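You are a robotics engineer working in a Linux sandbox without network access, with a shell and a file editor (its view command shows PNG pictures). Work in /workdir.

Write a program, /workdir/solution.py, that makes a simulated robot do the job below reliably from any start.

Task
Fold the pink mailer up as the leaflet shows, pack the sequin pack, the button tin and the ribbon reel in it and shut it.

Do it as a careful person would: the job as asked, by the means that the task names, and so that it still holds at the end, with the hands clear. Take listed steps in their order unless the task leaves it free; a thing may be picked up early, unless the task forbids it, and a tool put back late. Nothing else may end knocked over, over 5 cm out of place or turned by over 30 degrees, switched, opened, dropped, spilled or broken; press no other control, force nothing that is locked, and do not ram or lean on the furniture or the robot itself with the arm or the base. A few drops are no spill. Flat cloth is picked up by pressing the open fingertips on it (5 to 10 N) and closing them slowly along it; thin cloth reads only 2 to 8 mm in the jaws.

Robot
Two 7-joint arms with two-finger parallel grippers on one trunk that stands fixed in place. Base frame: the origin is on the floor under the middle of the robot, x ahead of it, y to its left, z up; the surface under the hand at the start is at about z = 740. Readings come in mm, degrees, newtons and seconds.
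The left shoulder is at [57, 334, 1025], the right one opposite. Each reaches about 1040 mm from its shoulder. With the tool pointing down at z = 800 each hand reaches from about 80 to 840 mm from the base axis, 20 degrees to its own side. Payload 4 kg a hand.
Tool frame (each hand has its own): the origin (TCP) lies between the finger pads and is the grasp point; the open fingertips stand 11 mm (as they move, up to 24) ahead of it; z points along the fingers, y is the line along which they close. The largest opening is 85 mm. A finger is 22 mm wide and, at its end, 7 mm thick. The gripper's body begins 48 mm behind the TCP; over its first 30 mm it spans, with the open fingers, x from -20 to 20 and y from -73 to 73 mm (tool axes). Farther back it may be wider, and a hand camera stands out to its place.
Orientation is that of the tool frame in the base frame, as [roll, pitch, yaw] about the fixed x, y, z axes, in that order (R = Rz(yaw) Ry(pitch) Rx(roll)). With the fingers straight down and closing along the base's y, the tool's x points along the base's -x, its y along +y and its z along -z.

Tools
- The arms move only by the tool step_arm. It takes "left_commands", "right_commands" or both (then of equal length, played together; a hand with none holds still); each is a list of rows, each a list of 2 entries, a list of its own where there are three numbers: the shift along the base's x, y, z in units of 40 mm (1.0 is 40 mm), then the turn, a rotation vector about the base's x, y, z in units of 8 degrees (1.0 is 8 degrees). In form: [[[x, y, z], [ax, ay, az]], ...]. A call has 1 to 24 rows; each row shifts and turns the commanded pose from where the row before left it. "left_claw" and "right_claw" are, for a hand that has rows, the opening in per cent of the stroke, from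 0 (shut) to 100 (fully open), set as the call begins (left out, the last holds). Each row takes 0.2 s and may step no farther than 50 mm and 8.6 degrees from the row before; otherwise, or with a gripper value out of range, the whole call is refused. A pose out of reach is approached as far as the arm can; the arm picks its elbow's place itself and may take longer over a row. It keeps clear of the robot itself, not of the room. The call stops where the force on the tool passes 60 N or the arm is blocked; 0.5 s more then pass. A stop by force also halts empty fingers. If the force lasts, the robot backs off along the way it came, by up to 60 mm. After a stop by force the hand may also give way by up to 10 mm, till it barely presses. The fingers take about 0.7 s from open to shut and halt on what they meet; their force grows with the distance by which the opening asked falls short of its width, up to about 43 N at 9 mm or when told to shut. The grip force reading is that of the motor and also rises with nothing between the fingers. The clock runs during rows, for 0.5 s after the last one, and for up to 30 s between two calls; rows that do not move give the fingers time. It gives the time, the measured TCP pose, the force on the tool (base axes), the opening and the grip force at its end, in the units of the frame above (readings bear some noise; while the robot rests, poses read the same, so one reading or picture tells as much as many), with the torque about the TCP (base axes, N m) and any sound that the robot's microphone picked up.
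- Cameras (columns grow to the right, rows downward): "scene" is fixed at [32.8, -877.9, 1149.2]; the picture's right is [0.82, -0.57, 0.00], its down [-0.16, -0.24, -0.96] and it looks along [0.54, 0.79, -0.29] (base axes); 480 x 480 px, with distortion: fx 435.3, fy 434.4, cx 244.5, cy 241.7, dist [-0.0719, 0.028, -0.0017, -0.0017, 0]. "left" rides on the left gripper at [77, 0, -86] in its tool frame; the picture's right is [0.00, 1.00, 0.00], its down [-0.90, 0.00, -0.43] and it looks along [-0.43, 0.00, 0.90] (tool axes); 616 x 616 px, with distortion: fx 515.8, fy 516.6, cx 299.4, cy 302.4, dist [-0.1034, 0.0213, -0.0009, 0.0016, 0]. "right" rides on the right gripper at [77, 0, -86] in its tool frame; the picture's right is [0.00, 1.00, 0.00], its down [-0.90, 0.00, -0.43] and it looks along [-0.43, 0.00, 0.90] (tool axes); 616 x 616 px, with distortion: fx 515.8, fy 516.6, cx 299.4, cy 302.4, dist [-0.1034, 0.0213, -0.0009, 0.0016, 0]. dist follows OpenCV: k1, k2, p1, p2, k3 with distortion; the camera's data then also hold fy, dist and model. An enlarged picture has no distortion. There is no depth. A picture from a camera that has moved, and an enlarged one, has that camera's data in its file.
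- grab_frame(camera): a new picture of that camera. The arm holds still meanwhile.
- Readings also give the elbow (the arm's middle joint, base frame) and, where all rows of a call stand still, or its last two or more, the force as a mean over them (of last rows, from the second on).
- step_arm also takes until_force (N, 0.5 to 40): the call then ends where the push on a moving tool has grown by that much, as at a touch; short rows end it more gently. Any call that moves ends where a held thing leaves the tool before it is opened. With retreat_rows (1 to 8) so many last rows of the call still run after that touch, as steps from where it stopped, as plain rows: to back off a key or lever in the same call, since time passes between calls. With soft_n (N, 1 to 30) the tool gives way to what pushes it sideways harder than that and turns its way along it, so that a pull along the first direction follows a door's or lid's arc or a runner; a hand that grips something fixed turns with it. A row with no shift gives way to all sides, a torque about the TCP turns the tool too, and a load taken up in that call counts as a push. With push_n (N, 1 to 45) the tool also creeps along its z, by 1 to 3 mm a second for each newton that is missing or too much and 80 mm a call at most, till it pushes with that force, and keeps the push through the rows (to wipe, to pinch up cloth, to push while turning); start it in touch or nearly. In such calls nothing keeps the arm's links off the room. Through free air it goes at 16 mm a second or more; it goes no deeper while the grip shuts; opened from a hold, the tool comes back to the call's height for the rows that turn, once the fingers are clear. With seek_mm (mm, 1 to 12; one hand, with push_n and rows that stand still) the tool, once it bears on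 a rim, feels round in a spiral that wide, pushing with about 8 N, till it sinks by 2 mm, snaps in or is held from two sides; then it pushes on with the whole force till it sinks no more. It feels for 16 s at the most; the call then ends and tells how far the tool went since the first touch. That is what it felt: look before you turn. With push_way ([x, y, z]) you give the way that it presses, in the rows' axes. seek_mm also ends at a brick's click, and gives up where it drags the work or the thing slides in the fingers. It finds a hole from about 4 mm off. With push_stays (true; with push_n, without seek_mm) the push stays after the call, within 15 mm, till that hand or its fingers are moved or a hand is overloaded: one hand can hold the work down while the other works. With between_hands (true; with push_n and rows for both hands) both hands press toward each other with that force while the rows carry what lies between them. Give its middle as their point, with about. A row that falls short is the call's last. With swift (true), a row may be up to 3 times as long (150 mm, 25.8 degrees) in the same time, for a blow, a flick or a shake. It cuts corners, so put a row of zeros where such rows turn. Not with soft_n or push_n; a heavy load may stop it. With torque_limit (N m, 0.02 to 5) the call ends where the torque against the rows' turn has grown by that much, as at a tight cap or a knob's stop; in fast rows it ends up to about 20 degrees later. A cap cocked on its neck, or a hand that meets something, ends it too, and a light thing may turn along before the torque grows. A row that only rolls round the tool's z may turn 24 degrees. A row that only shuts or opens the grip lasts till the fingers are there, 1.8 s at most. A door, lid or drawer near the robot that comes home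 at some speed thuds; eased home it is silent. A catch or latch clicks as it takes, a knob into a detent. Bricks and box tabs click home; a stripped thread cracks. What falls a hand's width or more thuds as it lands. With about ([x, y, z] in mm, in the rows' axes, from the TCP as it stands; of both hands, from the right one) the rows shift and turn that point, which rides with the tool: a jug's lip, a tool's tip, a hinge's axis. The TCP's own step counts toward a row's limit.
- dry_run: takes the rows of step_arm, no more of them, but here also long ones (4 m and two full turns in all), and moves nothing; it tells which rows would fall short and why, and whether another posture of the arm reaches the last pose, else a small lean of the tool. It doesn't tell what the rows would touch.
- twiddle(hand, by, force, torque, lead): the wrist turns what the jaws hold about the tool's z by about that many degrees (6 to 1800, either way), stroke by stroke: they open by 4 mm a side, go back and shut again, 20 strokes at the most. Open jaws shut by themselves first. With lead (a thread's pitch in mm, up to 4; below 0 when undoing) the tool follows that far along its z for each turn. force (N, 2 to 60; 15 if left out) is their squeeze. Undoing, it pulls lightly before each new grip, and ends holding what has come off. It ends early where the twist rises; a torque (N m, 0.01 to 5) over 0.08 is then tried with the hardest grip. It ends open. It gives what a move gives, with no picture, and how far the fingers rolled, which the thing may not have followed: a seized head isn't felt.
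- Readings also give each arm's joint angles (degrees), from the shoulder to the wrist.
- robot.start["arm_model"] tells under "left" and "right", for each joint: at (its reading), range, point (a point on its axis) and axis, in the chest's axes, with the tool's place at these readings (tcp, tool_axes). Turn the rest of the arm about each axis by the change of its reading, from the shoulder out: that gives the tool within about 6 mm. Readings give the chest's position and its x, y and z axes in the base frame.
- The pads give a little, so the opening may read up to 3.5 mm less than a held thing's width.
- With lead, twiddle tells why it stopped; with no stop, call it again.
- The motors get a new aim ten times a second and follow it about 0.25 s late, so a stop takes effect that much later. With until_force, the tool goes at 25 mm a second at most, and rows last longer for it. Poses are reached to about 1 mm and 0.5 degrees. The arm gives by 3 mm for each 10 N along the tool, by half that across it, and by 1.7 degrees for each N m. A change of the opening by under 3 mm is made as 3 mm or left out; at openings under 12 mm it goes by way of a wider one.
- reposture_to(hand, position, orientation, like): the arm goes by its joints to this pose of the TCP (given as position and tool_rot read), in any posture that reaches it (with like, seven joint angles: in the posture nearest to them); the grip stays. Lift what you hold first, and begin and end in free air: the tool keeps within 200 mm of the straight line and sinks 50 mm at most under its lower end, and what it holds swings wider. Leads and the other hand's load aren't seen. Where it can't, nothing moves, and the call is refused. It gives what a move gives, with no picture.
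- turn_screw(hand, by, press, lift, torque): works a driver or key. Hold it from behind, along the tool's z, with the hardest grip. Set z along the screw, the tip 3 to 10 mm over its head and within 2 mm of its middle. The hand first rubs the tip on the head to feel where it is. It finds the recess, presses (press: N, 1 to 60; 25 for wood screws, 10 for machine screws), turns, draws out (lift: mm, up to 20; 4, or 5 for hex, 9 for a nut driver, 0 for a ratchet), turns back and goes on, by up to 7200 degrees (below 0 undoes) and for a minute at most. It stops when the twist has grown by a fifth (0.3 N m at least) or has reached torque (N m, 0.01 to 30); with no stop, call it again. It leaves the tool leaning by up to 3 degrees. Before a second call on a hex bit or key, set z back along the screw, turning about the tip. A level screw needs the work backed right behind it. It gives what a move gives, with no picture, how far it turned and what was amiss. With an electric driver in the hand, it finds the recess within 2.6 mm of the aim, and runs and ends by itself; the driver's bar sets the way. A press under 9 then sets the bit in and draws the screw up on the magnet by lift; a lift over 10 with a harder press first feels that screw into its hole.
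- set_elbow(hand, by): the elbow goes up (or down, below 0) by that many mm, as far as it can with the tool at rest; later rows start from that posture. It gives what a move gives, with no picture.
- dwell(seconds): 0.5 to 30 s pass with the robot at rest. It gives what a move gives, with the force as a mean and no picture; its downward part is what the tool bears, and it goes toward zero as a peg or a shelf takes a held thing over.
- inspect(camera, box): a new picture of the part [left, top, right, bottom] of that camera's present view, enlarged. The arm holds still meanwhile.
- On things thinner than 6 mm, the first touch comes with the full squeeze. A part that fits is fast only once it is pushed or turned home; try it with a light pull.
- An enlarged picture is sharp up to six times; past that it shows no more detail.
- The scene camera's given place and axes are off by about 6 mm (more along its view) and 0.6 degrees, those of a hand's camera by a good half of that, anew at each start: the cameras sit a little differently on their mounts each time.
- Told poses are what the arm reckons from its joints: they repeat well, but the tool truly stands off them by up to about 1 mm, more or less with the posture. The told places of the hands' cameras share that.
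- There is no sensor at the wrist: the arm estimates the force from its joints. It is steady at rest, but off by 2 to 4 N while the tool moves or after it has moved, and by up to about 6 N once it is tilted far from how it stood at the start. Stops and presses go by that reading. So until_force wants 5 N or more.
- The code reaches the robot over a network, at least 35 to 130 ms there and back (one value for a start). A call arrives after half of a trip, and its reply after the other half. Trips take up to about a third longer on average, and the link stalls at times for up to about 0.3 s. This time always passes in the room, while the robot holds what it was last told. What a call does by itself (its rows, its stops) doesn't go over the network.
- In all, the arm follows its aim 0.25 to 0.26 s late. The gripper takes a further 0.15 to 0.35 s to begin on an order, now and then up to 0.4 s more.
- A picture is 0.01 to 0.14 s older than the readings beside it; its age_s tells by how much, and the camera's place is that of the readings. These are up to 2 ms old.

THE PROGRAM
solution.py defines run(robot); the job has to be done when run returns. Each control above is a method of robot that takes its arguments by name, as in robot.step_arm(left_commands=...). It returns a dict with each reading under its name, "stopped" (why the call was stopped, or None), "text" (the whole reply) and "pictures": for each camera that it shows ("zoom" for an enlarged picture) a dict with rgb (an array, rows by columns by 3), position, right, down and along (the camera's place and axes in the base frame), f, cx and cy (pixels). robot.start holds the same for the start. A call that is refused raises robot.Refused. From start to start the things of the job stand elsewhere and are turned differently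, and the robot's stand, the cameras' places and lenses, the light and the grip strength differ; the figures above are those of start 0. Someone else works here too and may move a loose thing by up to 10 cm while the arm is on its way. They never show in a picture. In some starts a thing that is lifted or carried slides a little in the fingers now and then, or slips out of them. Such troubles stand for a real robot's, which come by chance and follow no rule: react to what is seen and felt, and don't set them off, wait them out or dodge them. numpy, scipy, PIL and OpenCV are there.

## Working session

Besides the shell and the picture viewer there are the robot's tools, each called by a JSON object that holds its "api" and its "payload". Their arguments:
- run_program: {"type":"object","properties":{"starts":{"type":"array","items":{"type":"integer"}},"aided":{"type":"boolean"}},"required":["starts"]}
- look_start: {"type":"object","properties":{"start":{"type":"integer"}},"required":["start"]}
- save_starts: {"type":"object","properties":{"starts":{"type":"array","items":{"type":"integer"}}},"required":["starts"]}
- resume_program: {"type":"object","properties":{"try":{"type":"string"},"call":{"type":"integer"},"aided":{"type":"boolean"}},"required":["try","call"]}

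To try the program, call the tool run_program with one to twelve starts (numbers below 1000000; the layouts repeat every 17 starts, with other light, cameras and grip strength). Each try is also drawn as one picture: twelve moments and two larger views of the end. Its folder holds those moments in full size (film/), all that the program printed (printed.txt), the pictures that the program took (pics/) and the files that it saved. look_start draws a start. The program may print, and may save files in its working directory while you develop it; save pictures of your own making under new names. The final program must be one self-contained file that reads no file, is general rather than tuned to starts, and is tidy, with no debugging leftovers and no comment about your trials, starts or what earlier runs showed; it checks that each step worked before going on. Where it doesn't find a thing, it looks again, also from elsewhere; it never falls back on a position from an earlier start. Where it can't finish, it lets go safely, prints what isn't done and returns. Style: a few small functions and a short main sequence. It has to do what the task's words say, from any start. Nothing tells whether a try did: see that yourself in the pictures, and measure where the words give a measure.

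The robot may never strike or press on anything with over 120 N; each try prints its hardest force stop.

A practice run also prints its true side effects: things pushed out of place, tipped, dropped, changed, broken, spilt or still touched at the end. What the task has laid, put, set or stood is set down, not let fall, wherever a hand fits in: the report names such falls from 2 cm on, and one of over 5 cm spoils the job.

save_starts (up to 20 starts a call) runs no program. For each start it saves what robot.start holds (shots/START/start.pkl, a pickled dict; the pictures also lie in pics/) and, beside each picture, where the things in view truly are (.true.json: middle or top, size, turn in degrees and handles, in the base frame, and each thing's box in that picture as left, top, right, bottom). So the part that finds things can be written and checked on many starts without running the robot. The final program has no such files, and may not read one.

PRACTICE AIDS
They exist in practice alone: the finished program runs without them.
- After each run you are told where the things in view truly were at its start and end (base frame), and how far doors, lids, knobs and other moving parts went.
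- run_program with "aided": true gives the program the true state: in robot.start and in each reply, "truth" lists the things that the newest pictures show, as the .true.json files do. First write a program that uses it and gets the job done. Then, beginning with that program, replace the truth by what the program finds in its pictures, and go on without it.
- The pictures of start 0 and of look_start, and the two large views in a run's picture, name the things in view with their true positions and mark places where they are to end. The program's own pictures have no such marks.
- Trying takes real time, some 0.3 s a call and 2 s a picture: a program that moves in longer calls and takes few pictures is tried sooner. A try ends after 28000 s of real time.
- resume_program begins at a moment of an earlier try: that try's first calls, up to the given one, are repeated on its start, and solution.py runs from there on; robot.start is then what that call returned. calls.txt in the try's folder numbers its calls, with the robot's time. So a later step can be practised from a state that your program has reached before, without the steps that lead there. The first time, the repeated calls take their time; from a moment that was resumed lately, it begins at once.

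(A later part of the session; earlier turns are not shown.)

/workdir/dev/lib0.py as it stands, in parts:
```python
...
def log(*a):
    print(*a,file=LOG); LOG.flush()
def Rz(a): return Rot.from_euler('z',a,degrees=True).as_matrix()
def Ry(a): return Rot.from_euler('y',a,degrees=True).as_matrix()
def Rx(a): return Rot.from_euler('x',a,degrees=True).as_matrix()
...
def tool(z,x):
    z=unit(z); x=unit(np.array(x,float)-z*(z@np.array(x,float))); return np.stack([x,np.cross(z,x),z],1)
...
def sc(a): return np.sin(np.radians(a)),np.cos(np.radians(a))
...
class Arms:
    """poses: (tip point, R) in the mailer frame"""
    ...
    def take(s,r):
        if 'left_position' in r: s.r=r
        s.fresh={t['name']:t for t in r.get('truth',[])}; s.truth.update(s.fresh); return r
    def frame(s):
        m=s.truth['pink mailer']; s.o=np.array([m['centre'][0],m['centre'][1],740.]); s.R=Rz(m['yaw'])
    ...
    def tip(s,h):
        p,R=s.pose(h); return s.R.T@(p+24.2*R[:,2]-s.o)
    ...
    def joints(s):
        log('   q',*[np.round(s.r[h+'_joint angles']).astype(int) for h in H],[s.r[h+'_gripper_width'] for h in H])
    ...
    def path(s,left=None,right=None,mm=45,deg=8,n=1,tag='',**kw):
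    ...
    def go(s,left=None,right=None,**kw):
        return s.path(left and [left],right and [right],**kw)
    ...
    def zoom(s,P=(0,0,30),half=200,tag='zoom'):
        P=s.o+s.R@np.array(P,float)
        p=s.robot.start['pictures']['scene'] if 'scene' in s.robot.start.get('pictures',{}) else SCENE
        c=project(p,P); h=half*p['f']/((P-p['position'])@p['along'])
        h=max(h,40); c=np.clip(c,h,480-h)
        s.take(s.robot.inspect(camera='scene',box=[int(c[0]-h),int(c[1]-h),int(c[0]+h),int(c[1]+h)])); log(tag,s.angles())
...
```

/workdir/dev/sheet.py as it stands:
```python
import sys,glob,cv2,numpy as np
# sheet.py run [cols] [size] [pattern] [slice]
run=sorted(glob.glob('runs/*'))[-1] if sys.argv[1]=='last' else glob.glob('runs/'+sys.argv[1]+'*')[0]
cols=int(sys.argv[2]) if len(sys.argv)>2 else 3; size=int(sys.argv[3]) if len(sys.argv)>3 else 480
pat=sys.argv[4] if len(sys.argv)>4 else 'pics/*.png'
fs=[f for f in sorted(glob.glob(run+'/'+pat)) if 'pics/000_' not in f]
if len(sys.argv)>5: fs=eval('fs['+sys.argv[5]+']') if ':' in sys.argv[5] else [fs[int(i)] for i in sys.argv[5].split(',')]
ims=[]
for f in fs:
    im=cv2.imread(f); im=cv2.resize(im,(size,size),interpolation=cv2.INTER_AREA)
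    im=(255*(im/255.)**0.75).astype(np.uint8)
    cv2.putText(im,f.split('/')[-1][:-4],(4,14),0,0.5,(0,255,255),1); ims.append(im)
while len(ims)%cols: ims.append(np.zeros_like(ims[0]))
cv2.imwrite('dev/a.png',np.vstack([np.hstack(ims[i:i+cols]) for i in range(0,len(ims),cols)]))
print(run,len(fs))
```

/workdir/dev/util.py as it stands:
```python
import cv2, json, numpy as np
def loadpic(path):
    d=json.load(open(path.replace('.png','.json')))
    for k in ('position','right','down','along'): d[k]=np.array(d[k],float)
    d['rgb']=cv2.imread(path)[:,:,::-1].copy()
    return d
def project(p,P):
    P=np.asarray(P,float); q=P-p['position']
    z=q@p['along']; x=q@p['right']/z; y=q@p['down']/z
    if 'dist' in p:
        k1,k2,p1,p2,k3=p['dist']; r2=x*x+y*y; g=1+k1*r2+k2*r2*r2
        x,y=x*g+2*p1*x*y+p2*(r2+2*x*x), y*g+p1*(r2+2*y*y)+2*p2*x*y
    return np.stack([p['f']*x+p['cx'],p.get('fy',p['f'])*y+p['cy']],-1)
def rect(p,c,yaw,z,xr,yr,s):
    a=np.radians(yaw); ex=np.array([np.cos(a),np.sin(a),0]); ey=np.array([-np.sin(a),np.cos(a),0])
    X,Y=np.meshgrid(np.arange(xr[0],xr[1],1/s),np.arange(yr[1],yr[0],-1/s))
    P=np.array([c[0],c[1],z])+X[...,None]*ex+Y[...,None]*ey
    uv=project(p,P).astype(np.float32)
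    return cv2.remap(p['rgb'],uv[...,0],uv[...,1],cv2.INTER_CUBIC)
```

```bash
cd /workdir; cat dev/lib0.py > solution.py; cat >> solution.py <<'EOF'
np.set_printoptions(suppress=True)
def run(robot):
    A=Arms(robot); A.frame(); log(A.o)
    show=A.show; A.show=lambda tag='': None
    for ax,angs in (('x',(0,4,10,20,35,50)),('y',(4,10,20,35,50))):
      for a in angs:
        s,c=sc(a)
        R=tool([-s,0,-c],[0,1,0]) if False else (tool([s,0,-c],[0,-1,0]) if ax=='x' else tool([0,-s,-c],[0,-1,0]))
        A.go(left=([-260,-120,14],R),left_claw=0)
        A.go(left=([-260,-120,-6],R),mm=1.5,until_force=5)
        z=A.tip('left')[2]; F=A.r['left_force'][2]
        A.go(left=([-260,-120,z-3],R))
        log(ax,a,round(z,2),F,round(A.tip('left')[2],2),A.r['left_force'][2],A.r['left_gripper_width'])
        A.go(left=([-260,-120,14],R))
    RL=tool([0.45,-0.2,-1],[0,-1,0]); RR=tool([-0.0,0,-1],[0,-1,0])
    X=25
    A.go(left=([-260,-120,60],RL))
    A.go(left=([10,20,60],RL),right=([X,-135,60],RR),left_claw=0,right_claw=0)
    A.go(left=([10,20,10],RL),right=([X,-138,6],RR))
    A.show=show
    A.go(left=([10,20,-14],RL),right=([X,-136,-0.5],RR),mm=5)
    for y in (-128,-120): A.go(right=([X,y,-0.5],RR),mm=3)
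    def arc(a):
        s,c=sc(a); L=np.interp(a,[0,30,60],[50,48,55]); return ([X,-59-L*c-11-1.5*s,-0.5+L*s-np.interp(a,[0,30,60,90],[0,0,10,15])],RR)
    for a in (10,20,30,45,60,75,90):
        A.go(right=arc(a),mm=15,tag=f'a{a}')
    A.zoom()
    p=A.tip('right')
    for d in (10,20,30,50,70):
        A.go(right=(p+[0,-d,0],RR),mm=10,tag=f'back{d}')
    for k in range(2):
        A.take(robot.dwell(seconds=10)); A.show('dwell')
EOF
```

```text
(no output)
```

{"api": "run_program", "payload": {"starts": [15], "aided": true}}

```text
start 15: the program ran to its end; ended at 97 s after 65 calls; force stops 0; side effects: trim mailer is still touched; picture: runs/007_start15/film.png
truly, at the start (base frame, mm): pink mailer middle [530.0, -3.0, 741.0], turned -94.0 degrees; sequin pack middle [460.0, 423.0, 748.0], turned 19.0 degrees; pink mailer inside top [534.0, -4.0, 743.0], turned -94.0 degrees; button tin middle [371.0, -319.0, 748.0], turned 6.0 degrees; ribbon reel middle [487.0, -328.0, 748.0], turned 5.0 degrees; pink mailer left inner wall middle [544.0, 195.0, 741.0], turned to 0.0 degrees (shut 90.0, open 0.0); pink mailer left wall top middle [542.0, 161.0, 741.0], turned to 0.0 degrees (shut 90.0, open 0.0); pink mailer left outer wall middle [539.0, 126.0, 741.0], turned to -0.0 degrees (shut 90.0, open 0.0); pink mailer left front ear middle [450.0, 124.0, 741.0], turned to -0.0 degrees (shut 90.0, open 0.0); pink mailer left back ear middle [627.0, 111.0, 741.0], turned to 0.0 degrees (shut 90.0, open 0.0); pink mailer right inner wall middle [516.0, -202.0, 741.0], turned to 0.0 degrees (shut 90.0, open 0.0); pink mailer front wall middle [440.0, 3.0, 741.0], turned to 0.0 degrees (shut 90.0, open 0.0); pink mailer right wall top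 middle [518.0, -168.0, 741.0], turned to 0.0 degrees (shut 90.0, open 0.0); pink mailer right outer wall middle [521.0, -133.0, 741.0], turned to -0.0 degrees (shut 90.0, open 0.0); pink mailer left lid wing middle [717.0, 94.0, 741.0], turned to 0.0 degrees (shut 90.0, open 0.0); pink mailer right front ear middle [432.0, -118.0, 741.0], turned to -0.0 degrees (shut 90.0, open 0.0)
truly, at the end (base frame, mm): pink mailer middle [538.0, -5.0, 741.0], turned -94.0 degrees; sequin pack middle [460.0, 423.0, 748.0], turned 19.0 degrees; pink mailer inside top [542.0, -6.0, 743.0], turned -94.0 degrees; button tin middle [371.0, -319.0, 748.0], turned 6.0 degrees; ribbon reel middle [487.0, -328.0, 748.0], turned 5.0 degrees; pink mailer back wall middle [628.0, -11.0, 742.0], turned to 0.1 degrees (shut 90.0, open 0.0); pink mailer front wall middle [448.0, 1.0, 742.0], turned to 1.6 degrees (shut 90.0, open 0.0); pink mailer right front ear middle [441.0, -120.0, 742.0], turned to 0.0 degrees (shut 90.0, open 0.0); pink mailer left outer wall middle [547.0, 124.0, 742.0], turned to 0.3 degrees (shut 90.0, open 0.0); pink mailer right outer wall middle [529.0, -135.0, 742.0], turned to 0.4 degrees (shut 90.0, open 0.0); pink mailer left back ear middle [635.0, 110.0, 742.0], turned to 0.1 degrees (shut 90.0, open 0.0); pink mailer right back ear middle [619.0, -132.0, 742.0], turned to 0.3 degrees (shut 90.0, open 0.0); pink mailer lid middle [717.0, -17.0, 742.0], turned to -0.2 degrees (shut 90.0, open 0.0); pink mailer left front ear middle [457.0, 122.0, 742.0], turned to 0.0 degrees (shut 90.0, open 0.0); pink mailer left wall top middle [549.0, 159.0, 742.0], turned to -0.0 degrees (shut 90.0, open 0.0); pink mailer right wall top middle [527.0, -170.0, 742.0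], turned to -0.0 degrees (shut 90.0, open 0.0)
truly, parts that move: pink mailer left inner wall turns from 90 (shut) to 0 (open) degrees: 0 at the start, 0 to 0 on the way, 0 at the end; pink mailer left wall top turns from 90 (shut) to 0 (open) degrees: 0 at the start, 0 to 0 on the way, -0 at the end; pink mailer left outer wall turns from 90 (shut) to 0 (open) degrees: -0 at the start, -0 to 0.4 on the way, 0.3 at the end; pink mailer left front ear turns from 90 (shut) to 0 (open) degrees: -0 at the start, -0 to -0 on the way, 0 at the end; pink mailer left back ear turns from 90 (shut) to 0 (open) degrees: 0 at the start, 0 to 0.1 on the way, 0.1 at the end; pink mailer right inner wall turns from 90 (shut) to 0 (open) degrees: 0 at the start, 0 to 0 on the way, 0 at the end; pink mailer front wall turns from 90 (shut) to 0 (open) degrees: 0 at the start, 0 to 13.2 on the way, 1.6 at the end; pink mailer right wall top turns from 90 (shut) to 0 (open) degrees: 0 at the start, 0 to 0 on the way, -0 at the end
```

```bash
cd /workdir; cat runs/$(ls runs | tail -1)/log.txt; python3 dev/sheet.py last 3 480
```

```text
[530.  -3. 740.]
x 0 0.0 0.9 0.0 6.5 0.0
x 4 -0.05 0.3 -0.13 7.6 0.0
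x 10 0.46 1.5 0.39 9.1 0.0
x 20 1.17 -0.2 0.96 7.0 0.0
x 35 2.3 1.6 2.23 8.4 0.0
x 50 4.25 1.4 4.41 8.9 0.0
y 4 0.56 0.5 0.46 7.4 0.0
y 10 1.65 1.4 1.67 8.0 0.0
y 20 3.67 0.3 3.57 6.4 0.0
y 35 6.3 0.4 6.28 6.2 0.0
y 50 8.34 0.1 8.31 6.5 0.0
 t63.8  |l 10.0,20.7,4.7 F -7,-9,29 |r 24.5,-137.2,-0.1 F 0,1,0 M[0 0 1] -94/0 
 t65.0  |l 10.6,21.4,4.6 F -6,-8,28 |r 24.6,-131.9,-0.1 F 1,-3,-0 M[1 1 1] -94/0 
 t66.1  |l 11.0,25.0,4.6 F -5,-3,26 |r 24.5,-127.9,-0.3 F 2,-10,2 M[2 5 1] -94/0 Ro=1
a10 t66.9  |l 11.0,25.9,4.3 F -4,-1,27 |r 24.8,-126.2,6.5 F 1,-8,-1 M[2 6 1] -94/0 F=6
a20 t67.6  |l 11.2,26.4,4.3 F -4,0,26 |r 25.4,-124.1,14.4 F 1,-9,-1 M[2 6 1] -94/0 F=13
a30 t68.3  |l 11.2,27.5,4.3 F -2,1,27 |r 24.7,-112.6,23.9 F -1,0,0 M[1 8 1] -94/0 F=2
a45 t69.1  |l 11.2,27.5,4.3 F -2,1,26 |r 24.7,-107.5,31.8 F -1,0,0 M[1 8 1] -94/0 F=2
a60 t69.8  |l 11.2,27.5,4.3 F -3,1,26 |r 25.0,-99.1,37.9 F -0,1,-1 M[1 8 1] -94/0 F=2
a75 t70.6  |l 11.3,27.5,4.3 F -3,1,27 |r 24.2,-85.6,41.0 F -0,-0,-1 M[1 8 1] -94/0 F=2
a90 t71.3  |l 11.3,27.5,4.3 F -3,1,26 |r 24.7,-71.1,40.0 F 0,1,-0 M[1 8 1] -94/0 F=2
zoom M[1 8 1] -94/0 F=2
back10 t72.1  |l 11.3,27.5,4.3 F -2,1,26 |r 24.2,-80.9,40.3 F -1,0,1 M[1 8 1] -94/0 F=2
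back20 t73.1  |l 11.3,27.5,4.3 F -3,1,27 |r 24.3,-91.2,40.9 F -1,0,0 M[1 8 1] -94/0 F=2
back30 t74.0  |l 11.3,27.5,4.3 F -3,1,27 |r 24.8,-101.6,40.1 F -1,0,1 M[1 8 1] -94/0 F=2
back50 t75.1  |l 11.3,27.5,4.3 F -2,1,27 |r 24.2,-121.6,40.2 F -2,1,-0 M[1 8 1] -94/0 F=2
back70 t76.3  |l 11.3,27.5,4.3 F -3,1,26 |r 23.9,-141.3,40.9 F -1,0,-0 M[1 8 1] -94/0 F=2
dwell t86.8  |l 11.4,27.4,4.3 F -3,1,27 |r 23.8,-141.1,40.7 F -1,0,-0 M[1 8 1] -94/0 F=2
dwell t97.4  |l 11.5,27.4,4.3 F -3,1,26 |r 23.8,-141.1,40.7 F -1,0,-0 M[1 8 1] -94/0 F=2
runs/007_start15 1
```

```bash
cd /workdir; cat dev/lib0.py > solution.py; cat >> solution.py <<'EOF'
np.set_printoptions(suppress=True)
def run(robot):
    A=Arms(robot); A.frame(); log(A.o)
    RL=tool([0.45,-0.2,-1],[0,-1,0]); RR=tool([-0.0,0,-1],[0,-1,0])
    X=25
    A.go(left=([10,20,60],RL),right=([X,-135,60],RR),left_claw=0,right_claw=0)
    A.go(left=([10,20,10],RL),right=([X,-138,6],RR))
    A.go(left=([10,20,-14],RL),right=([X,-136,-0.5],RR),mm=5)
    A.go(right=([X,-122,-0.5],RR),mm=5)
    A.go(right=([X,-120,12],RR),mm=8,tag='lift')
    A.go(right=([X,-135,12],RR),mm=15,tag='off')
    A.go(right=([X,-135,-0.5],RR),mm=8)
    A.go(right=([X,-121,-0.5],RR),mm=5)
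    A.go(right=([X,-118,15],RR),mm=8,tag='lift')
    def edge(y,z,t):
        s,c=sc(t); R=tool([0,s,-c],[0,-1,0]); return (np.array([X,y,z])+11*R[:,0],R)
    A.go(right=edge(-107,15,30),tag='roll')
    A.go(right=edge(-100,20,30),mm=4,tag='in')
    A.go(right=edge(-90,25,30),mm=4,tag='in')
    A.zoom()
    def at(a,L=42):
        s,c=sc(a); return edge(-54-L*c-1.5*s,1.5+L*s-1.5*c,30)
    for a in (45,60,90,110,130,150):
        A.path(right=[at(b) for b in np.arange(40,a+1,10)]+[at(a)],mm=8,tag=f'a{a}')
        if a==90: A.zoom()
        for b in range(a-15,10,-15):
            A.go(right=at(b),mm=8,tag=f'  back{b}')
            if A.fresh['pink mailer front wall']['now']>b+10: break
        A.take(robot.dwell(seconds=5)); A.show('  dwell')
EOF
```

```text
(no output)
```

{"api": "run_program", "payload": {"starts": [15], "aided": true}}

```text
start 15: the program ran to its end; ended at 94 s after 58 calls; force stops 0; side effects: trim mailer is still touched; trim mailer front is still touched; picture: runs/008_start15/film.png
truly, at the start (base frame, mm): pink mailer middle [530.0, -3.0, 741.0], turned -94.0 degrees; sequin pack middle [460.0, 423.0, 748.0], turned 19.0 degrees; pink mailer inside top [534.0, -4.0, 743.0], turned -94.0 degrees; button tin middle [371.0, -319.0, 748.0], turned 6.0 degrees; ribbon reel middle [487.0, -328.0, 748.0], turned 5.0 degrees; pink mailer left inner wall middle [544.0, 195.0, 741.0], turned to 0.0 degrees (shut 90.0, open 0.0); pink mailer left wall top middle [542.0, 161.0, 741.0], turned to 0.0 degrees (shut 90.0, open 0.0); pink mailer left outer wall middle [539.0, 126.0, 741.0], turned to -0.0 degrees (shut 90.0, open 0.0); pink mailer left front ear middle [450.0, 124.0, 741.0], turned to -0.0 degrees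 (shut 90.0, open 0.0); pink mailer left back ear middle [627.0, 111.0, 741.0], turned to 0.0 degrees (shut 90.0, open 0.0); pink mailer right inner wall middle [516.0, -202.0, 741.0], turned to 0.0 degrees (shut 90.0, open 0.0); pink mailer front wall middle [440.0, 3.0, 741.0], turned to 0.0 degrees (shut 90.0, open 0.0); pink mailer right wall top middle [518.0, -168.0, 741.0], turned to 0.0 degrees (shut 90.0, open 0.0); pink mailer right outer wall middle [521.0, -133.0, 741.0], turned to -0.0 degrees (shut 90.0, open 0.0); pink mailer left lid wing middle [717.0, 94.0, 741.0], turned to 0.0 degrees (shut 90.0, open 0.0); pink mailer right front ear middle [432.0, -118.0, 741.0], turned to -0.0 degrees (shut 90.0, open 0.0)
truly, at the end (base frame, mm): pink mailer middle [538.0, -6.0, 741.0], turned -94.0 degrees; sequin pack middle [460.0, 423.0, 748.0], turned 19.0 degrees; pink mailer inside top [542.0, -6.0, 743.0], turned -94.0 degrees; button tin middle [371.0, -319.0, 748.0], turned 6.0 degrees; ribbon reel middle [487.0, -328.0, 748.0], turned 5.0 degrees; pink mailer front wall middle [448.0, 1.0, 741.0], turned to -0.0 degrees (shut 90.0, open 0.0); pink mailer back wall middle [629.0, -12.0, 742.0], turned to 0.0 degrees (shut 90.0, open 0.0); pink mailer right front ear middle [441.0, -120.0, 742.0], turned to 0.0 degrees (shut 90.0, open 0.0); pink mailer left outer wall middle [547.0, 124.0, 742.0], turned to 0.3 degrees (shut 90.0, open 0.0); pink mailer right outer wall middle [529.0, -135.0, 742.0], turned to 0.3 degrees (shut 90.0, open 0.0); pink mailer left back ear middle [636.0, 109.0, 742.0], turned to 0.0 degrees (shut 90.0, open 0.0); pink mailer right back ear middle [619.0, -133.0, 742.0], turned to 0.3 degrees (shut 90.0, open 0.0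); pink mailer left front ear middle [458.0, 121.0, 742.0], turned to 0.0 degrees (shut 90.0, open 0.0); pink mailer lid middle [717.0, -18.0, 742.0], turned to -0.1 degrees (shut 90.0, open 0.0); pink mailer left wall top middle [550.0, 159.0, 742.0], turned to -0.0 degrees (shut 90.0, open 0.0); pink mailer right wall top middle [527.0, -170.0, 742.0], turned to -0.0 degrees (shut 90.0, open 0.0)
truly, parts that move: pink mailer left inner wall turns from 90 (shut) to 0 (open) degrees: 0 at the start, 0 to 0 on the way, 0 at the end; pink mailer left wall top turns from 90 (shut) to 0 (open) degrees: 0 at the start, 0 to 0 on the way, -0 at the end; pink mailer left outer wall turns from 90 (shut) to 0 (open) degrees: -0 at the start, -0 to 0.4 on the way, 0.3 at the end; pink mailer left front ear turns from 90 (shut) to 0 (open) degrees: -0 at the start, -0 to -0 on the way, 0 at the end; pink mailer left back ear turns from 90 (shut) to 0 (open) degrees: 0 at the start, 0 to 0 on the way, 0 at the end; pink mailer right inner wall turns from 90 (shut) to 0 (open) degrees: 0 at the start, 0 to 0 on the way, 0 at the end; pink mailer front wall turns from 90 (shut) to 0 (open) degrees: 0 at the start, 0 to 11.8 on the way, -0 at the end; pink mailer right wall top turns from 90 (shut) to 0 (open) degrees: 0 at the start, 0 to 0 on the way, -0 at the end
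```

```bash
cd /workdir; cat runs/$(ls runs | tail -1)/log.txt | sed 's/|l [^|]*|/|/'; python3 dev/sheet.py last 3 480
```

```text
[530.  -3. 740.]
 t2.9  |r 25.4,-134.8,61.1 F -1,0,-0 M[0 0 1] -94/0 
 t3.9  |r 25.6,-137.8,6.7 F -1,0,1 M[0 0 1] -94/0 
 t5.4  |r 25.7,-136.4,0.2 F -1,1,0 M[1 0 1] -94/0 
 t6.5  |r 25.5,-128.5,0.1 F 1,-8,2 M[2 4 1] -94/0 
lift t7.5  |r 25.8,-126.0,10.9 F -1,-7,-2 M[2 5 1] -94/0 F=10
off t9.2  |r 25.1,-135.0,12.0 F -2,1,-0 M[2 5 1] -94/0 
 t10.1  |r 24.9,-135.5,-0.2 F -1,-0,1 M[2 5 1] -94/0 
 t11.3  |r 24.6,-127.2,-0.1 F 2,-9,2 M[2 5 1] -94/0 
lift t12.2  |r 25.0,-125.5,12.7 F 1,-9,-2 M[2 5 1] -94/0 F=12
roll t14.0  |r 25.0,-116.3,9.1 F -0,0,-1 M[1 9 1] -94/0 
in t15.1  |r 24.5,-109.8,14.2 F -1,-0,-0 M[1 9 1] -94/0 
in t16.2  |r 24.2,-99.9,19.9 F -0,1,-1 M[1 9 1] -94/0 
zoom M[1 9 1] -94/0 
a45 t17.2  |r 24.3,-94.8,25.3 F 1,1,0 M[1 9 1] -94/0 
  back30 t18.2  |r 24.6,-100.6,15.6 F -0,2,-0 M[1 9 1] -94/0 
  back15 t19.1  |r 24.1,-104.1,7.4 F -0,2,3 M[1 9 1] -94/0 
  dwell t24.7  |r 24.0,-104.2,7.2 F -0,2,3 M[1 9 1] -94/0 
a60 t26.4  |r 24.7,-85.9,31.9 F -1,1,-2 M[1 9 1] -94/0 
  back45 t27.3  |r 24.9,-94.7,24.9 F -1,1,-2 M[1 9 1] -94/0 
  back30 t28.3  |r 24.9,-100.8,15.5 F -2,0,-1 M[1 9 1] -94/0 
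  back15 t29.2  |r 24.4,-104.6,7.2 F -1,-0,2 M[1 9 1] -94/0 
  dwell t34.8  |r 24.4,-104.8,7.0 F -1,-1,2 M[1 9 1] -94/0 
a90 t37.1  |r 24.8,-65.7,38.6 F -0,0,1 M[1 9 1] -94/0 
zoom M[1 9 1] -94/0 
  back75 t38.1  |r 25.0,-76.1,36.2 F -1,1,1 M[1 9 1] -94/0 
  back60 t39.0  |r 24.9,-86.1,31.8 F -1,-0,-1 M[1 9 1] -94/0 
  back45 t40.0  |r 24.4,-94.5,25.0 F -0,-0,-1 M[1 9 1] -94/0 
  back30 t40.9  |r 25.1,-100.9,15.5 F -1,0,-1 M[1 9 1] -94/0 
  back15 t41.9  |r 24.6,-104.3,7.4 F -1,-1,2 M[1 9 1] -94/0 
  dwell t47.4  |r 24.5,-104.4,7.4 F -1,-1,3 M[1 9 1] -94/0 
a110 t50.1  |r 25.7,-50.3,36.4 F -0,-0,-0 M[1 9 1] -94/0 
  back95 t51.1  |r 25.0,-61.9,38.7 F 0,-0,0 M[1 9 1] -94/0 
  back80 t52.0  |r 24.4,-72.5,37.3 F 0,2,-1 M[1 9 1] -94/0 
  back65 t53.0  |r 24.9,-83.1,33.5 F -1,0,-1 M[2 9 1] -94/0 
  back50 t53.9  |r 24.5,-92.4,27.4 F -1,0,-0 M[2 9 1] -94/0 
  back35 t54.9  |r 25.1,-99.5,19.2 F -1,0,0 M[2 9 1] -94/0 
  back20 t55.8  |r 25.4,-103.9,9.2 F -1,-0,1 M[2 9 1] -94/0 
  dwell t61.3  |r 25.1,-104.0,9.4 F -1,-1,1 M[2 9 1] -94/0 
a130 t64.3  |r 25.3,-38.5,28.9 F -1,-1,-0 M[2 8 1] -94/0 
  back115 t65.2  |r 25.4,-48.2,34.6 F -2,-0,-0 M[2 8 1] -94/0 
  back100 t66.2  |r 24.3,-58.6,38.2 F 0,0,-1 M[2 8 1] -94/0 
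  back85 t67.1  |r 25.4,-69.4,38.3 F 0,1,-0 M[2 8 1] -94/0 
  back70 t68.1  |r 24.8,-80.2,34.8 F -0,-0,0 M[2 8 1] -94/0 
  back55 t69.0  |r 25.5,-89.5,29.5 F -0,1,-0 M[2 8 1] -94/0 
  back40 t69.9  |r 25.1,-97.5,21.9 F -1,1,-1 M[2 8 1] -94/0 
  back25 t70.9  |r 24.9,-102.9,12.7 F -0,1,-1 M[2 8 1] -94/0 
  dwell t76.4  |r 24.9,-103.3,12.8 F -1,1,-1 M[2 8 1] -94/0 
a150 t79.8  |r 24.7,-28.9,17.8 F -1,-0,-1 M[2 8 1] -94/0 
  back135 t80.7  |r 25.5,-35.9,26.7 F -1,-0,0 M[2 8 1] -94/0 
  back120 t81.7  |r 24.5,-44.9,33.8 F -1,-0,-1 M[2 8 1] -94/0 
  back105 t82.6  |r 24.9,-55.1,36.5 F 0,1,-1 M[2 8 1] -94/0 
  back90 t83.5  |r 24.7,-66.4,38.3 F -1,-0,-1 M[2 8 1] -94/0 
  back75 t84.5  |r 24.9,-76.6,36.4 F -2,1,-0 M[2 8 1] -94/0 
  back60 t85.5  |r 24.9,-86.5,32.0 F -1,0,-1 M[2 8 1] -94/0 
  back45 t86.5  |r 24.9,-95.2,24.9 F 0,2,-1 M[2 8 1] -94/0 
  back30 t87.4  |r 25.2,-102.4,15.6 F 0,1,-1 M[2 8 1] -94/0 
  back15 t88.3  |r 24.2,-105.4,7.0 F -3,1,1 M[2 8 1] -94/0 
  dwell t93.9  |r 24.3,-105.4,6.9 F -3,0,1 M[2 8 1] -94/0 
runs/008_start15 2
```

```bash
cd /workdir; python3 -c "
import sys; sys.path.insert(0,'dev')
from util import *
ims=[]
for i in range(17):
    out=None
    for c in ['scene','left','right']:
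        p=loadpic(f'shots/{i}/pics/000_{c}.png')
        if c!='scene': p['rgb'][400:]=0
        s=0.25
        im=rect(p,(0,0),-90,741,(-750,750),(50,1100),s)
        # mask fold-over of distortion
        X,Y=np.meshgrid(np.arange(-750,750,1/s),np.arange(1100,50,-1/s)); P=np.stack([Y,-X,741+0*X],-1)-p['position']
        z=P@p['along']; ok=(z>0)&(np.hypot(P@p['right'],P@p['down'])<z*1.0)
        im[~ok]=0
        if out is None: out=im
        else:
            m=cv2.erode((im.sum(2)>0).astype(np.uint8),np.ones((3,3)))>0; out[m]=im[m]
    out=(255*(out/255.)**0.75).astype(np.uint8).copy()
    for x in range(200,1100,100):
        cv2.line(out,(0,int((1100-x)*s)),(8,int((1100-x)*s)),(255,255,0)); cv2.line(out,(183,int((1100-x)*s)),(191,int((1100-x)*s)),(255,255,0))
        if x%200==0: cv2.putText(out,str(x),(10,int((1100-x)*s)+4),0,0.35,(255,255,0))
    cv2.putText(out,str(i),(340,20),0,0.6,(0,255,0))
    ims.append(out)
ims+=[np.zeros_like(ims[0])]*3
cv2.imwrite('dev/a.png',np.vstack([np.hstack(ims[r*4:r*4+4]) for r in range(5)])[:,:,::-1])
"
```

```text
(no output)
```

View /workdir/dev/a.png

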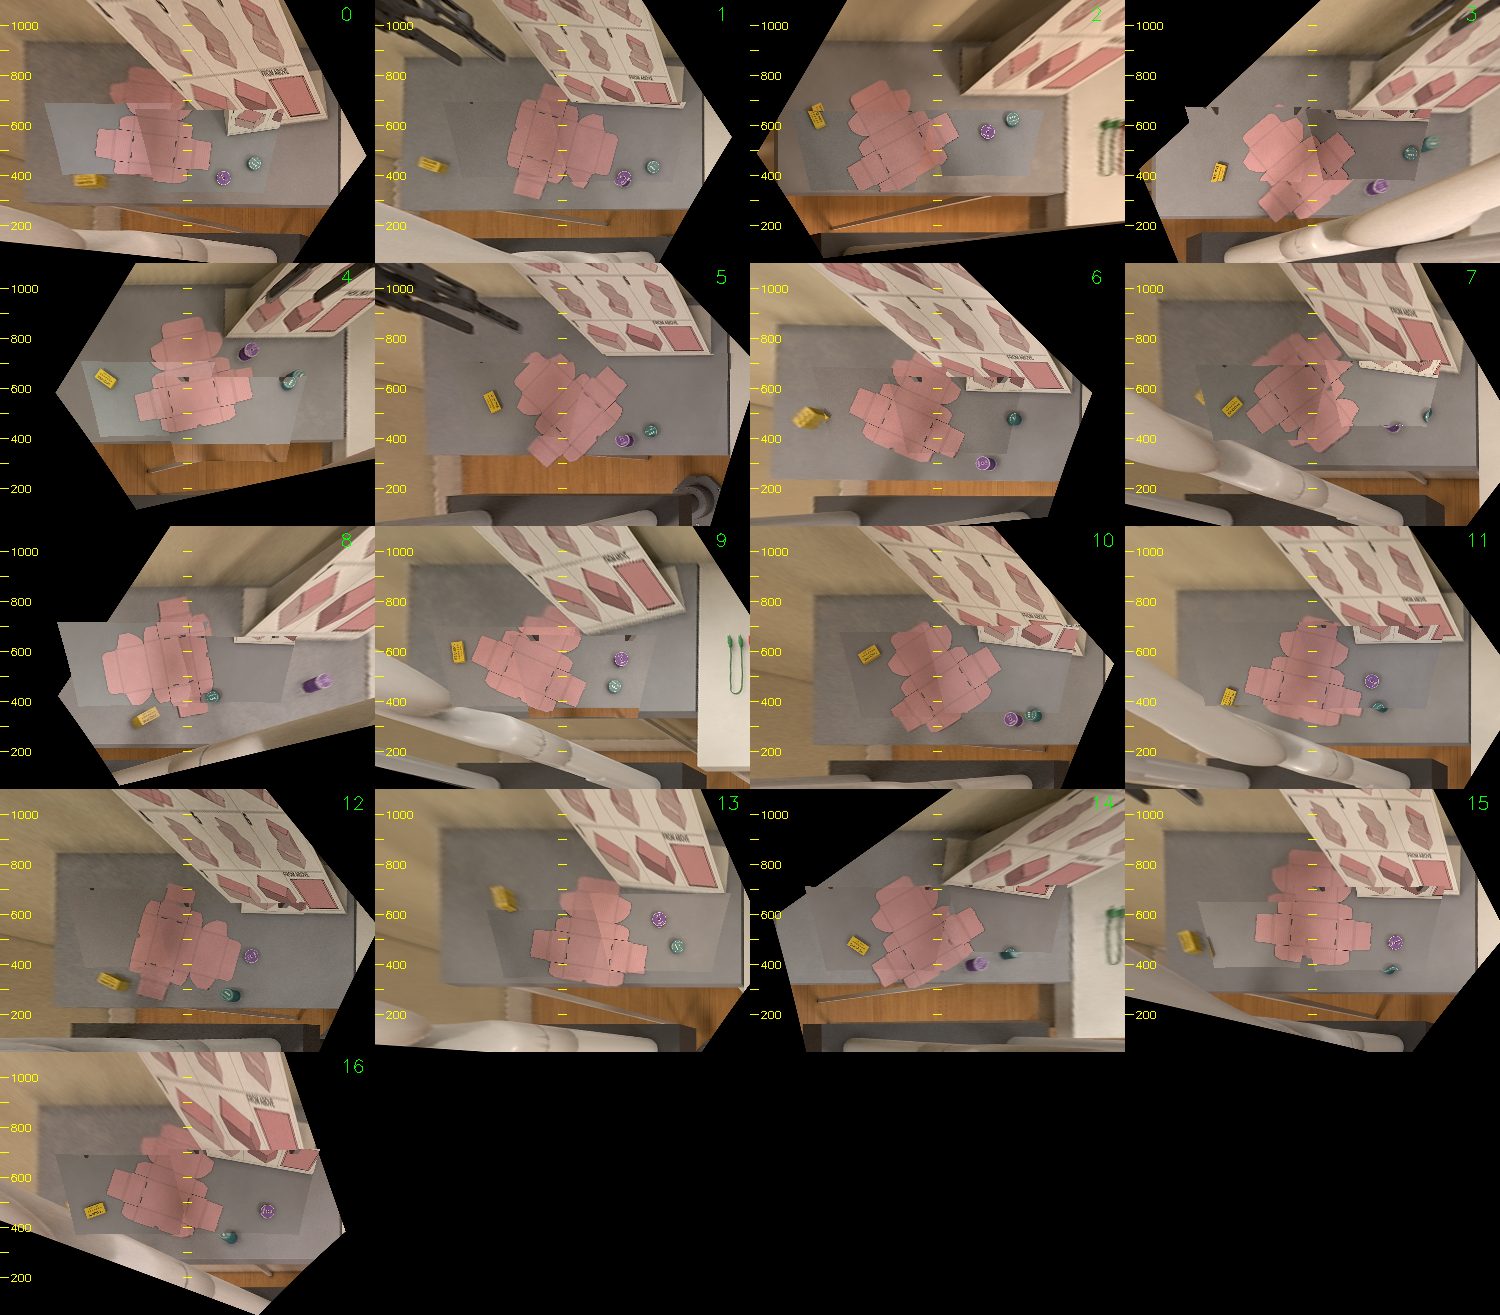

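```bash
cd /workdir; cat dev/lib0.py > solution.py; cat >> solution.py <<'EOF'
np.set_printoptions(suppress=True)
def run(robot):
    A=Arms(robot); A.frame(); log(A.o)
    RL=tool([0.55,-0.2,-1],[0,-1,0]); RR=tool([-0.0,0,-1],[0,-1,0])
    X=45
    A.go(left=([-10,35,60],RL),right=([X,-135,60],RR),left_claw=0,right_claw=0)
    A.go(left=([-10,35,10],RL))
    A.go(left=([-10,35,0],RL),mm=5)
    def edge(y,z,t=30):
        s,c=sc(t); R=tool([-0.2,s,-c],[0,-1,0]); return (np.array([X,y,z])+11*R[:,0],R)
    A.go(left=([-10,-130,0],RL),right=edge(-310,40),mm=15); A.joints()
    y=A.tip('left')[1]
    A.frame(); t=A.tip('left')
    A.go(left=([t[0],t[1],-10],RL),right=edge(-135,-15),mm=15); A.zoom((0,0,0),220); A.frame()
    def at(a,L=44):
        s,c=sc(a); return edge(-59-L*c-1.5*s,1.5+L*s-1.5*c)
    A.go(right=at(-12,52))
    for a in (20,40,60,90,120,150):
        A.path(right=[at(b,50 if b<30 else 44) for b in np.arange(10,a+1,10)],mm=10,tag=f'a{a}')
        if 'pink mailer front wall' not in A.fresh or A.fresh['pink mailer front wall']['now']<10: A.zoom(); return
        if a==90: A.zoom()
        A.take(robot.dwell(seconds=1)); A.show('  hold')
        A.path(right=[at(b,50 if b<30 else 44) for b in np.arange(a,-11,-10)],mm=10,tag='   back')
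        if a>=90: A.take(robot.dwell(seconds=10)); A.show('   dwell')
    A.zoom()
EOF
```

```text
(no output)
```

{"api": "run_program", "payload": {"starts": [15], "aided": true}}

```text
start 15: the program ran to its end; ended at 14 s after 9 calls; force stops 0; side effects: trim mailer is still touched; picture: runs/009_start15/film.png
truly, at the start (base frame, mm): pink mailer middle [530.0, -3.0, 741.0], turned -94.0 degrees; sequin pack middle [460.0, 423.0, 748.0], turned 19.0 degrees; pink mailer inside top [534.0, -4.0, 743.0], turned -94.0 degrees; button tin middle [371.0, -319.0, 748.0], turned 6.0 degrees; ribbon reel middle [487.0, -328.0, 748.0], turned 5.0 degrees; pink mailer left inner wall middle [544.0, 195.0, 741.0], turned to 0.0 degrees (shut 90.0, open 0.0); pink mailer left wall top middle [542.0, 161.0, 741.0], turned to 0.0 degrees (shut 90.0, open 0.0); pink mailer left outer wall middle [539.0, 126.0, 741.0], turned to -0.0 degrees (shut 90.0, open 0.0); pink mailer left front ear middle [450.0, 124.0, 741.0], turned to -0.0 degrees (shut 90.0, open 0.0); pink mailer left back ear middle [627.0, 111.0, 741.0], turned to 0.0 degrees (shut 90.0, open 0.0); pink mailer right inner wall middle [516.0, -202.0, 741.0], turned to 0.0 degrees (shut 90.0, open 0.0); pink mailer front wall middle [440.0, 3.0, 741.0], turned to 0.0 degrees (shut 90.0, open 0.0); pink mailer right wall top middle [518.0, -168.0, 741.0], turned to 0.0 degrees (shut 90.0, open 0.0); pink mailer right outer wall middle [521.0, -133.0, 741.0], turned to -0.0 degrees (shut 90.0, open 0.0); pink mailer left lid wing middle [717.0, 94.0, 741.0], turned to 0.0 degrees (shut 90.0, open 0.0); pink mailer right front ear middle [432.0, -118.0, 741.0], turned to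 -0.0 degrees (shut 90.0, open 0.0)
truly, at the end (base frame, mm): pink mailer middle [428.0, -7.0, 741.0], turned -91.0 degrees; sequin pack middle [460.0, 423.0, 748.0], turned 19.0 degrees; pink mailer inside top [432.0, -7.0, 743.0], turned -91.0 degrees; button tin middle [371.0, -319.0, 748.0], turned 6.0 degrees; ribbon reel middle [487.0, -328.0, 748.0], turned 5.0 degrees; pink mailer front wall middle [338.0, -6.0, 742.0], turned to 0.2 degrees (shut 90.0, open 0.0); pink mailer left outer wall middle [430.0, 123.0, 742.0], turned to 0.1 degrees (shut 90.0, open 0.0); pink mailer right front ear middle [336.0, -127.0, 742.0], turned to -0.0 degrees (shut 90.0, open 0.0); pink mailer left front ear middle [341.0, 116.0, 742.0], turned to 0.0 degrees (shut 90.0, open 0.0); pink mailer back wall middle [519.0, -9.0, 742.0], turned to 0.0 degrees (shut 90.0, open 0.0); pink mailer left wall top middle [431.0, 158.0, 742.0], turned to 0.0 degrees (shut 90.0, open 0.0); pink mailer left back ear middle [519.0, 112.0, 742.0], turned to 0.0 degrees (shut 90.0, open 0.0); pink mailer right outer wall middle [425.0, -137.0, 742.0], turned to 0.0 degrees (shut 90.0, open 0.0); pink mailer left inner wall middle [432.0, 192.0, 742.0], turned to -0.0 degrees (shut 90.0, open 0.0); pink mailer right back ear middle [515.0, -130.0, 742.0], turned to 0.0 degrees (shut 90.0, open 0.0); pink mailer right wall top middle [425.0, -172.0, 742.0], turned to 0.0 degrees (shut 90.0, open 0.0)
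truly, parts that move: pink mailer left inner wall turns from 90 (shut) to 0 (open) degrees: 0 at the start, 0 to 0 on the way, -0 at the end; pink mailer left wall top turns from 90 (shut) to 0 (open) degrees: 0 at the start, 0 to 0 on the way, 0 at the end; pink mailer left outer wall turns from 90 (shut) to 0 (open) degrees: -0 at the start, -0 to 0.1 on the way, 0.1 at the end; pink mailer left front ear turns from 90 (shut) to 0 (open) degrees: -0 at the start, -0 to -0 on the way, 0 at the end; pink mailer left back ear turns from 90 (shut) to 0 (open) degrees: 0 at the start, 0 to 0 on the way, 0 at the end; pink mailer right inner wall turns from 90 (shut) to 0 (open) degrees: 0 at the start, 0 to 0 on the way, 0 at the end; pink mailer front wall turns from 90 (shut) to 0 (open) degrees: 0 at the start, 0 to 0.2 on the way, 0.2 at the end; pink mailer right wall top turns from 90 (shut) to 0 (open) degrees: 0 at the start, 0 to 0 on the way, 0 at the end
```

```bash
cd /workdir; cat runs/$(ls runs | tail -1)/log.txt ; python3 dev/sheet.py last 3 480
```

```text
[530.  -3. 740.]
 t2.3  |l -9.7,35.5,59.4 F 0,0,-1 |r 44.8,-136.0,59.4 F -1,0,0 M[0 0 1] -94/0 
 t3.3  |l -9.8,35.3,11.1 F 1,-0,-0 |r 45.1,-135.6,59.8 F -1,0,0 M[0 0 1] -94/0 
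 t4.2  |l -9.4,35.8,5.1 F -2,-4,9 |r 45.0,-135.8,59.9 F -1,0,0 M[0 0 1] -94/0 
 t7.6  |l -9.3,-125.5,5.1 F -0,5,7 |r 44.4,-320.1,35.1 F -0,0,-1 M[  11 -101    1] -91/0 
   q [ -8  58 -47 107  18  27 148] [ 72  39 -30 142  96  49 -17] [0.0, 0.0]
 t10.6  |l -21.3,-23.1,4.4 F -5,-3,26 |r 36.0,-166.2,-5.2 F 1,-0,-1 M[0 0 1] -91/0  right hand out of reach, approached as far as the arm can: row 6 (row 6: joint 4, 6 at its end (1 is at the shoulder); short by 14.0 mm and 1.0 degree
zoom M[0 0 1] -91/0 
 t12.2 stopped in row 2 (right hand): the arm was blocked (hand on something  |l -21.0,-22.8,5.4 F -2,-0,4 |r 35.9,-159.6,-22.4 F 0,-3,2 M[0 0 1] -91/0  stops so far: 1
a20 t14.4 stopped in row 6 (right hand): the arm was blocked (hand on something  |l -21.1,-22.6,6.0 F 0,0,1 |r 34.7,-160.0,-7.9 F -0,1,-0 M[0 0 1] -91/0  stops so far: 2
zoom M[0 0 1] -91/0 
runs/009_start15 2
```

View /workdir/dev/a.png

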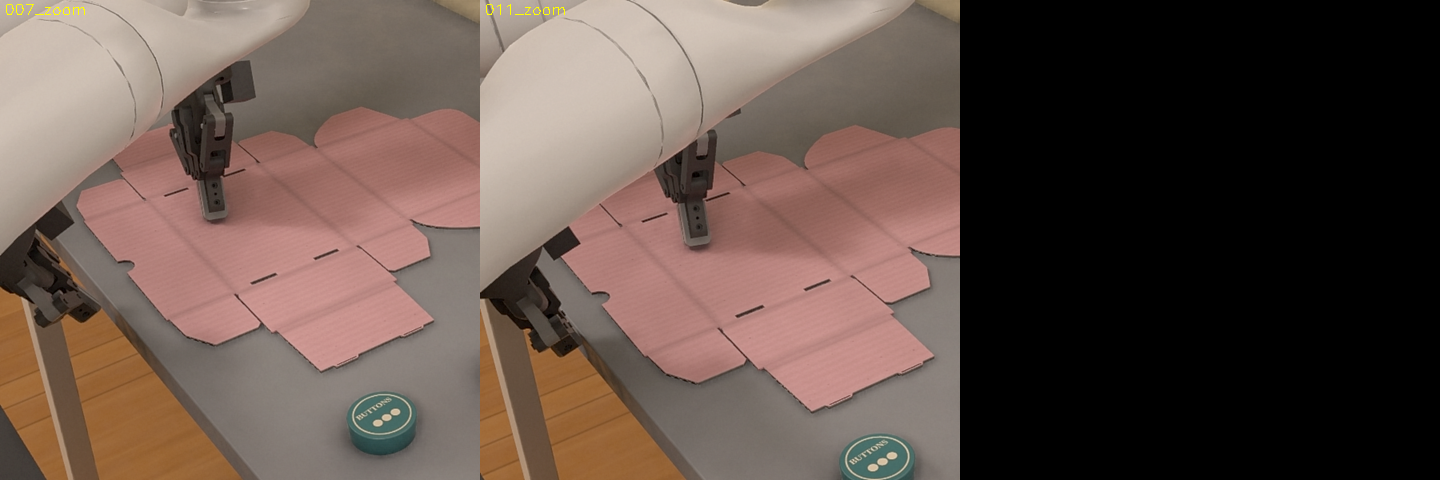

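```bash
cd /workdir; cat dev/lib0.py > solution.py; cat >> solution.py <<'EOF'
np.set_printoptions(suppress=True)
def run(robot):
    A=Arms(robot); A.frame(); log(A.o)
    show=A.show; quiet=lambda tag='': None
    ang=lambda: A.fresh['pink mailer front wall']['now']
    RL=tool([0.45,-0.2,-1],[0,-1,0]); RR=tool([-0.0,0,-1],[0,-1,0])
    X=25
    A.show=quiet
    A.go(left=([10,20,60],RL),right=([X,-135,60],RR),left_claw=0,right_claw=0)
    A.go(left=([10,20,10],RL),right=([X,-138,6],RR))
    A.go(left=([10,20,-16],RL),right=([X,-136,-0.5],RR),mm=5)
    A.show=show
    A.go(right=([X,-119,-0.5],RR),mm=5)
    y=A.tip('right')[1]+11+62
    for a in (6,10,13,16,19,22,25,28,32,36,40,45,50):
        s,c=sc(a); L=62-(y+119-11-62+0)*-1
        pre=-119-(y-73)
        A.go(right=([X,y-(62-pre)*c-11,-0.5+62*s],RR),tag=f'a{a}'); log('     slip',round(A.tip('right')[2]-62*sc(ang())[0],2),ang())
        if ang()<3: break
    A.go(right=([X,-150,A.tip('right')[2]],RR),tag='off')
    if ang()>3: A.zoom(); return
    A.frame()
    # hand-over between open fingers: pivot = inner tip edge of the finger at -X
    def pose(p,yaw,roll,tilt):
        R=Rz(yaw)@Rx(tilt)@Ry(roll)@RR
        side=-np.sign((R[:,1])[0])
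        off=-11*R[:,0]+side*(42.5+1.6)*R[:,1]+11*R[:,2]
        return (np.array(p)-off+24.2*R[:,2],R)
    X=-20
    A.go(right=pose([X,-135,30],-4,0,0),right_claw=100)
    A.go(right=pose([X,-125,-0.5],-4,-1,0),mm=10)
    A.go(right=pose([X,-111,-0.5],-4,-1,0),mm=5)
    A.go(right=pose([X,-110,11],-4,-1,0),mm=8,tag='lift')
    A.go(right=pose([X,-110,11],-4,6,0),tag='roll')
    A.zoom()
    A.go(right=pose([X,-116,11],4,6,0),tag='yaw',n=2)
    A.go(right=pose([X,-116,18],4,6,30),tag='tilt')
    A.zoom()
    A.go(right=pose([X,-106,24],4,6,30),tag='in',mm=5)
    A.go(right=pose([X,-96,32],0,0,30),tag='in',mm=5)
    if ang()<3: return
    def at(a,L=44):
        s,c=sc(a); return pose([X,-57-L*c-1.5*s,1.5+L*s-1.5*c],0,0,30)
    for a in (40,60,90,120):
        A.path(right=[at(b) for b in np.arange(40,a+1,10)],mm=10,tag=f'a{a}')
        A.path(right=[at(b) for b in np.arange(a,19,-10)],mm=10,tag='   back')
    A.zoom()
EOF
```

```text
(no output)
```

{"api": "run_program", "payload": {"starts": [15], "aided": true}}

```text
start 15: the program ran to its end; ended at 38 s after 30 calls; force stops 0; side effects: trim mailer is still touched; picture: runs/010_start15/film.png
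truly, at the start (base frame, mm): pink mailer middle [530.0, -3.0, 741.0], turned -94.0 degrees; sequin pack middle [460.0, 423.0, 748.0], turned 19.0 degrees; pink mailer inside top [534.0, -4.0, 743.0], turned -94.0 degrees; button tin middle [371.0, -319.0, 748.0], turned 6.0 degrees; ribbon reel middle [487.0, -328.0, 748.0], turned 5.0 degrees; pink mailer left inner wall middle [544.0, 195.0, 741.0], turned to 0.0 degrees (shut 90.0, open 0.0); pink mailer left wall top middle [542.0, 161.0, 741.0], turned to 0.0 degrees (shut 90.0, open 0.0); pink mailer left outer wall middle [539.0, 126.0, 741.0], turned to -0.0 degrees (shut 90.0, open 0.0); pink mailer left front ear middle [450.0, 124.0, 741.0], turned to -0.0 degrees (shut 90.0, open 0.0); pink mailer left back ear middle [627.0, 111.0, 741.0], turned to 0.0 degrees (shut 90.0, open 0.0); pink mailer right inner wall middle [516.0, -202.0, 741.0], turned to 0.0 degrees (shut 90.0, open 0.0); pink mailer front wall middle [440.0, 3.0, 741.0], turned to 0.0 degrees (shut 90.0, open 0.0); pink mailer right wall top middle [518.0, -168.0, 741.0], turned to 0.0 degrees (shut 90.0, open 0.0); pink mailer right outer wall middle [521.0, -133.0, 741.0], turned to -0.0 degrees (shut 90.0, open 0.0); pink mailer left lid wing middle [717.0, 94.0, 741.0], turned to 0.0 degrees (shut 90.0, open 0.0); pink mailer right front ear middle [432.0, -118.0, 741.0], turned to -0.0 degrees (shut 90.0, open 0.0)
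truly, at the end (base frame, mm): pink mailer middle [541.0, -6.0, 741.0], turned -93.0 degrees; sequin pack middle [460.0, 423.0, 748.0], turned 19.0 degrees; pink mailer inside top [545.0, -6.0, 743.0], turned -93.0 degrees; button tin middle [371.0, -319.0, 748.0], turned 6.0 degrees; ribbon reel middle [487.0, -328.0, 748.0], turned 5.0 degrees; pink mailer front wall middle [464.0, -2.0, 767.0], turned to 55.4 degrees (shut 90.0, open 0.0); pink mailer back wall middle [631.0, -11.0, 742.0], turned to 0.1 degrees (shut 90.0, open 0.0); pink mailer right front ear middle [458.0, -123.0, 766.0], turned to 0.0 degrees (shut 90.0, open 0.0); pink mailer left outer wall middle [548.0, 124.0, 742.0], turned to 0.5 degrees (shut 90.0, open 0.0); pink mailer right outer wall middle [534.0, -136.0, 742.0], turned to 0.4 degrees (shut 90.0, open 0.0); pink mailer left back ear middle [636.0, 110.0, 742.0], turned to 0.1 degrees (shut 90.0, open 0.0); pink mailer right back ear middle [623.0, -132.0, 742.0], turned to 0.3 degrees (shut 90.0, open 0.0); pink mailer left front ear middle [471.0, 119.0, 766.0], turned to 0.0 degrees (shut 90.0, open 0.0); pink mailer lid middle [720.0, -16.0, 742.0], turned to -0.1 degrees (shut 90.0, open 0.0); pink mailer left wall top middle [550.0, 158.0, 742.0], turned to -0.0 degrees (shut 90.0, open 0.0); pink mailer right wall top middle [532.0, -171.0, 742.0], turned to -0.1 degrees (shut 90.0, open 0.0)
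truly, parts that move: pink mailer left inner wall turns from 90 (shut) to 0 (open) degrees: 0 at the start, 0 to 0 on the way, 0 at the end; pink mailer left wall top turns from 90 (shut) to 0 (open) degrees: 0 at the start, 0 to 0 on the way, -0 at the end; pink mailer left outer wall turns from 90 (shut) to 0 (open) degrees: -0 at the start, -0 to 0.5 on the way, 0.5 at the end; pink mailer left front ear turns from 90 (shut) to 0 (open) degrees: -0 at the start, -0 to -0 on the way, 0 at the end; pink mailer left back ear turns from 90 (shut) to 0 (open) degrees: 0 at the start, 0 to 0.1 on the way, 0.1 at the end; pink mailer right inner wall turns from 90 (shut) to 0 (open) degrees: 0 at the start, 0 to 0 on the way, 0 at the end; pink mailer front wall turns from 90 (shut) to 0 (open) degrees: 0 at the start, -0.1 to 111.8 on the way, 55.4 at the end; pink mailer right wall top turns from 90 (shut) to 0 (open) degrees: 0 at the start, -0.1 to 0 on the way, -0.1 at the end
```

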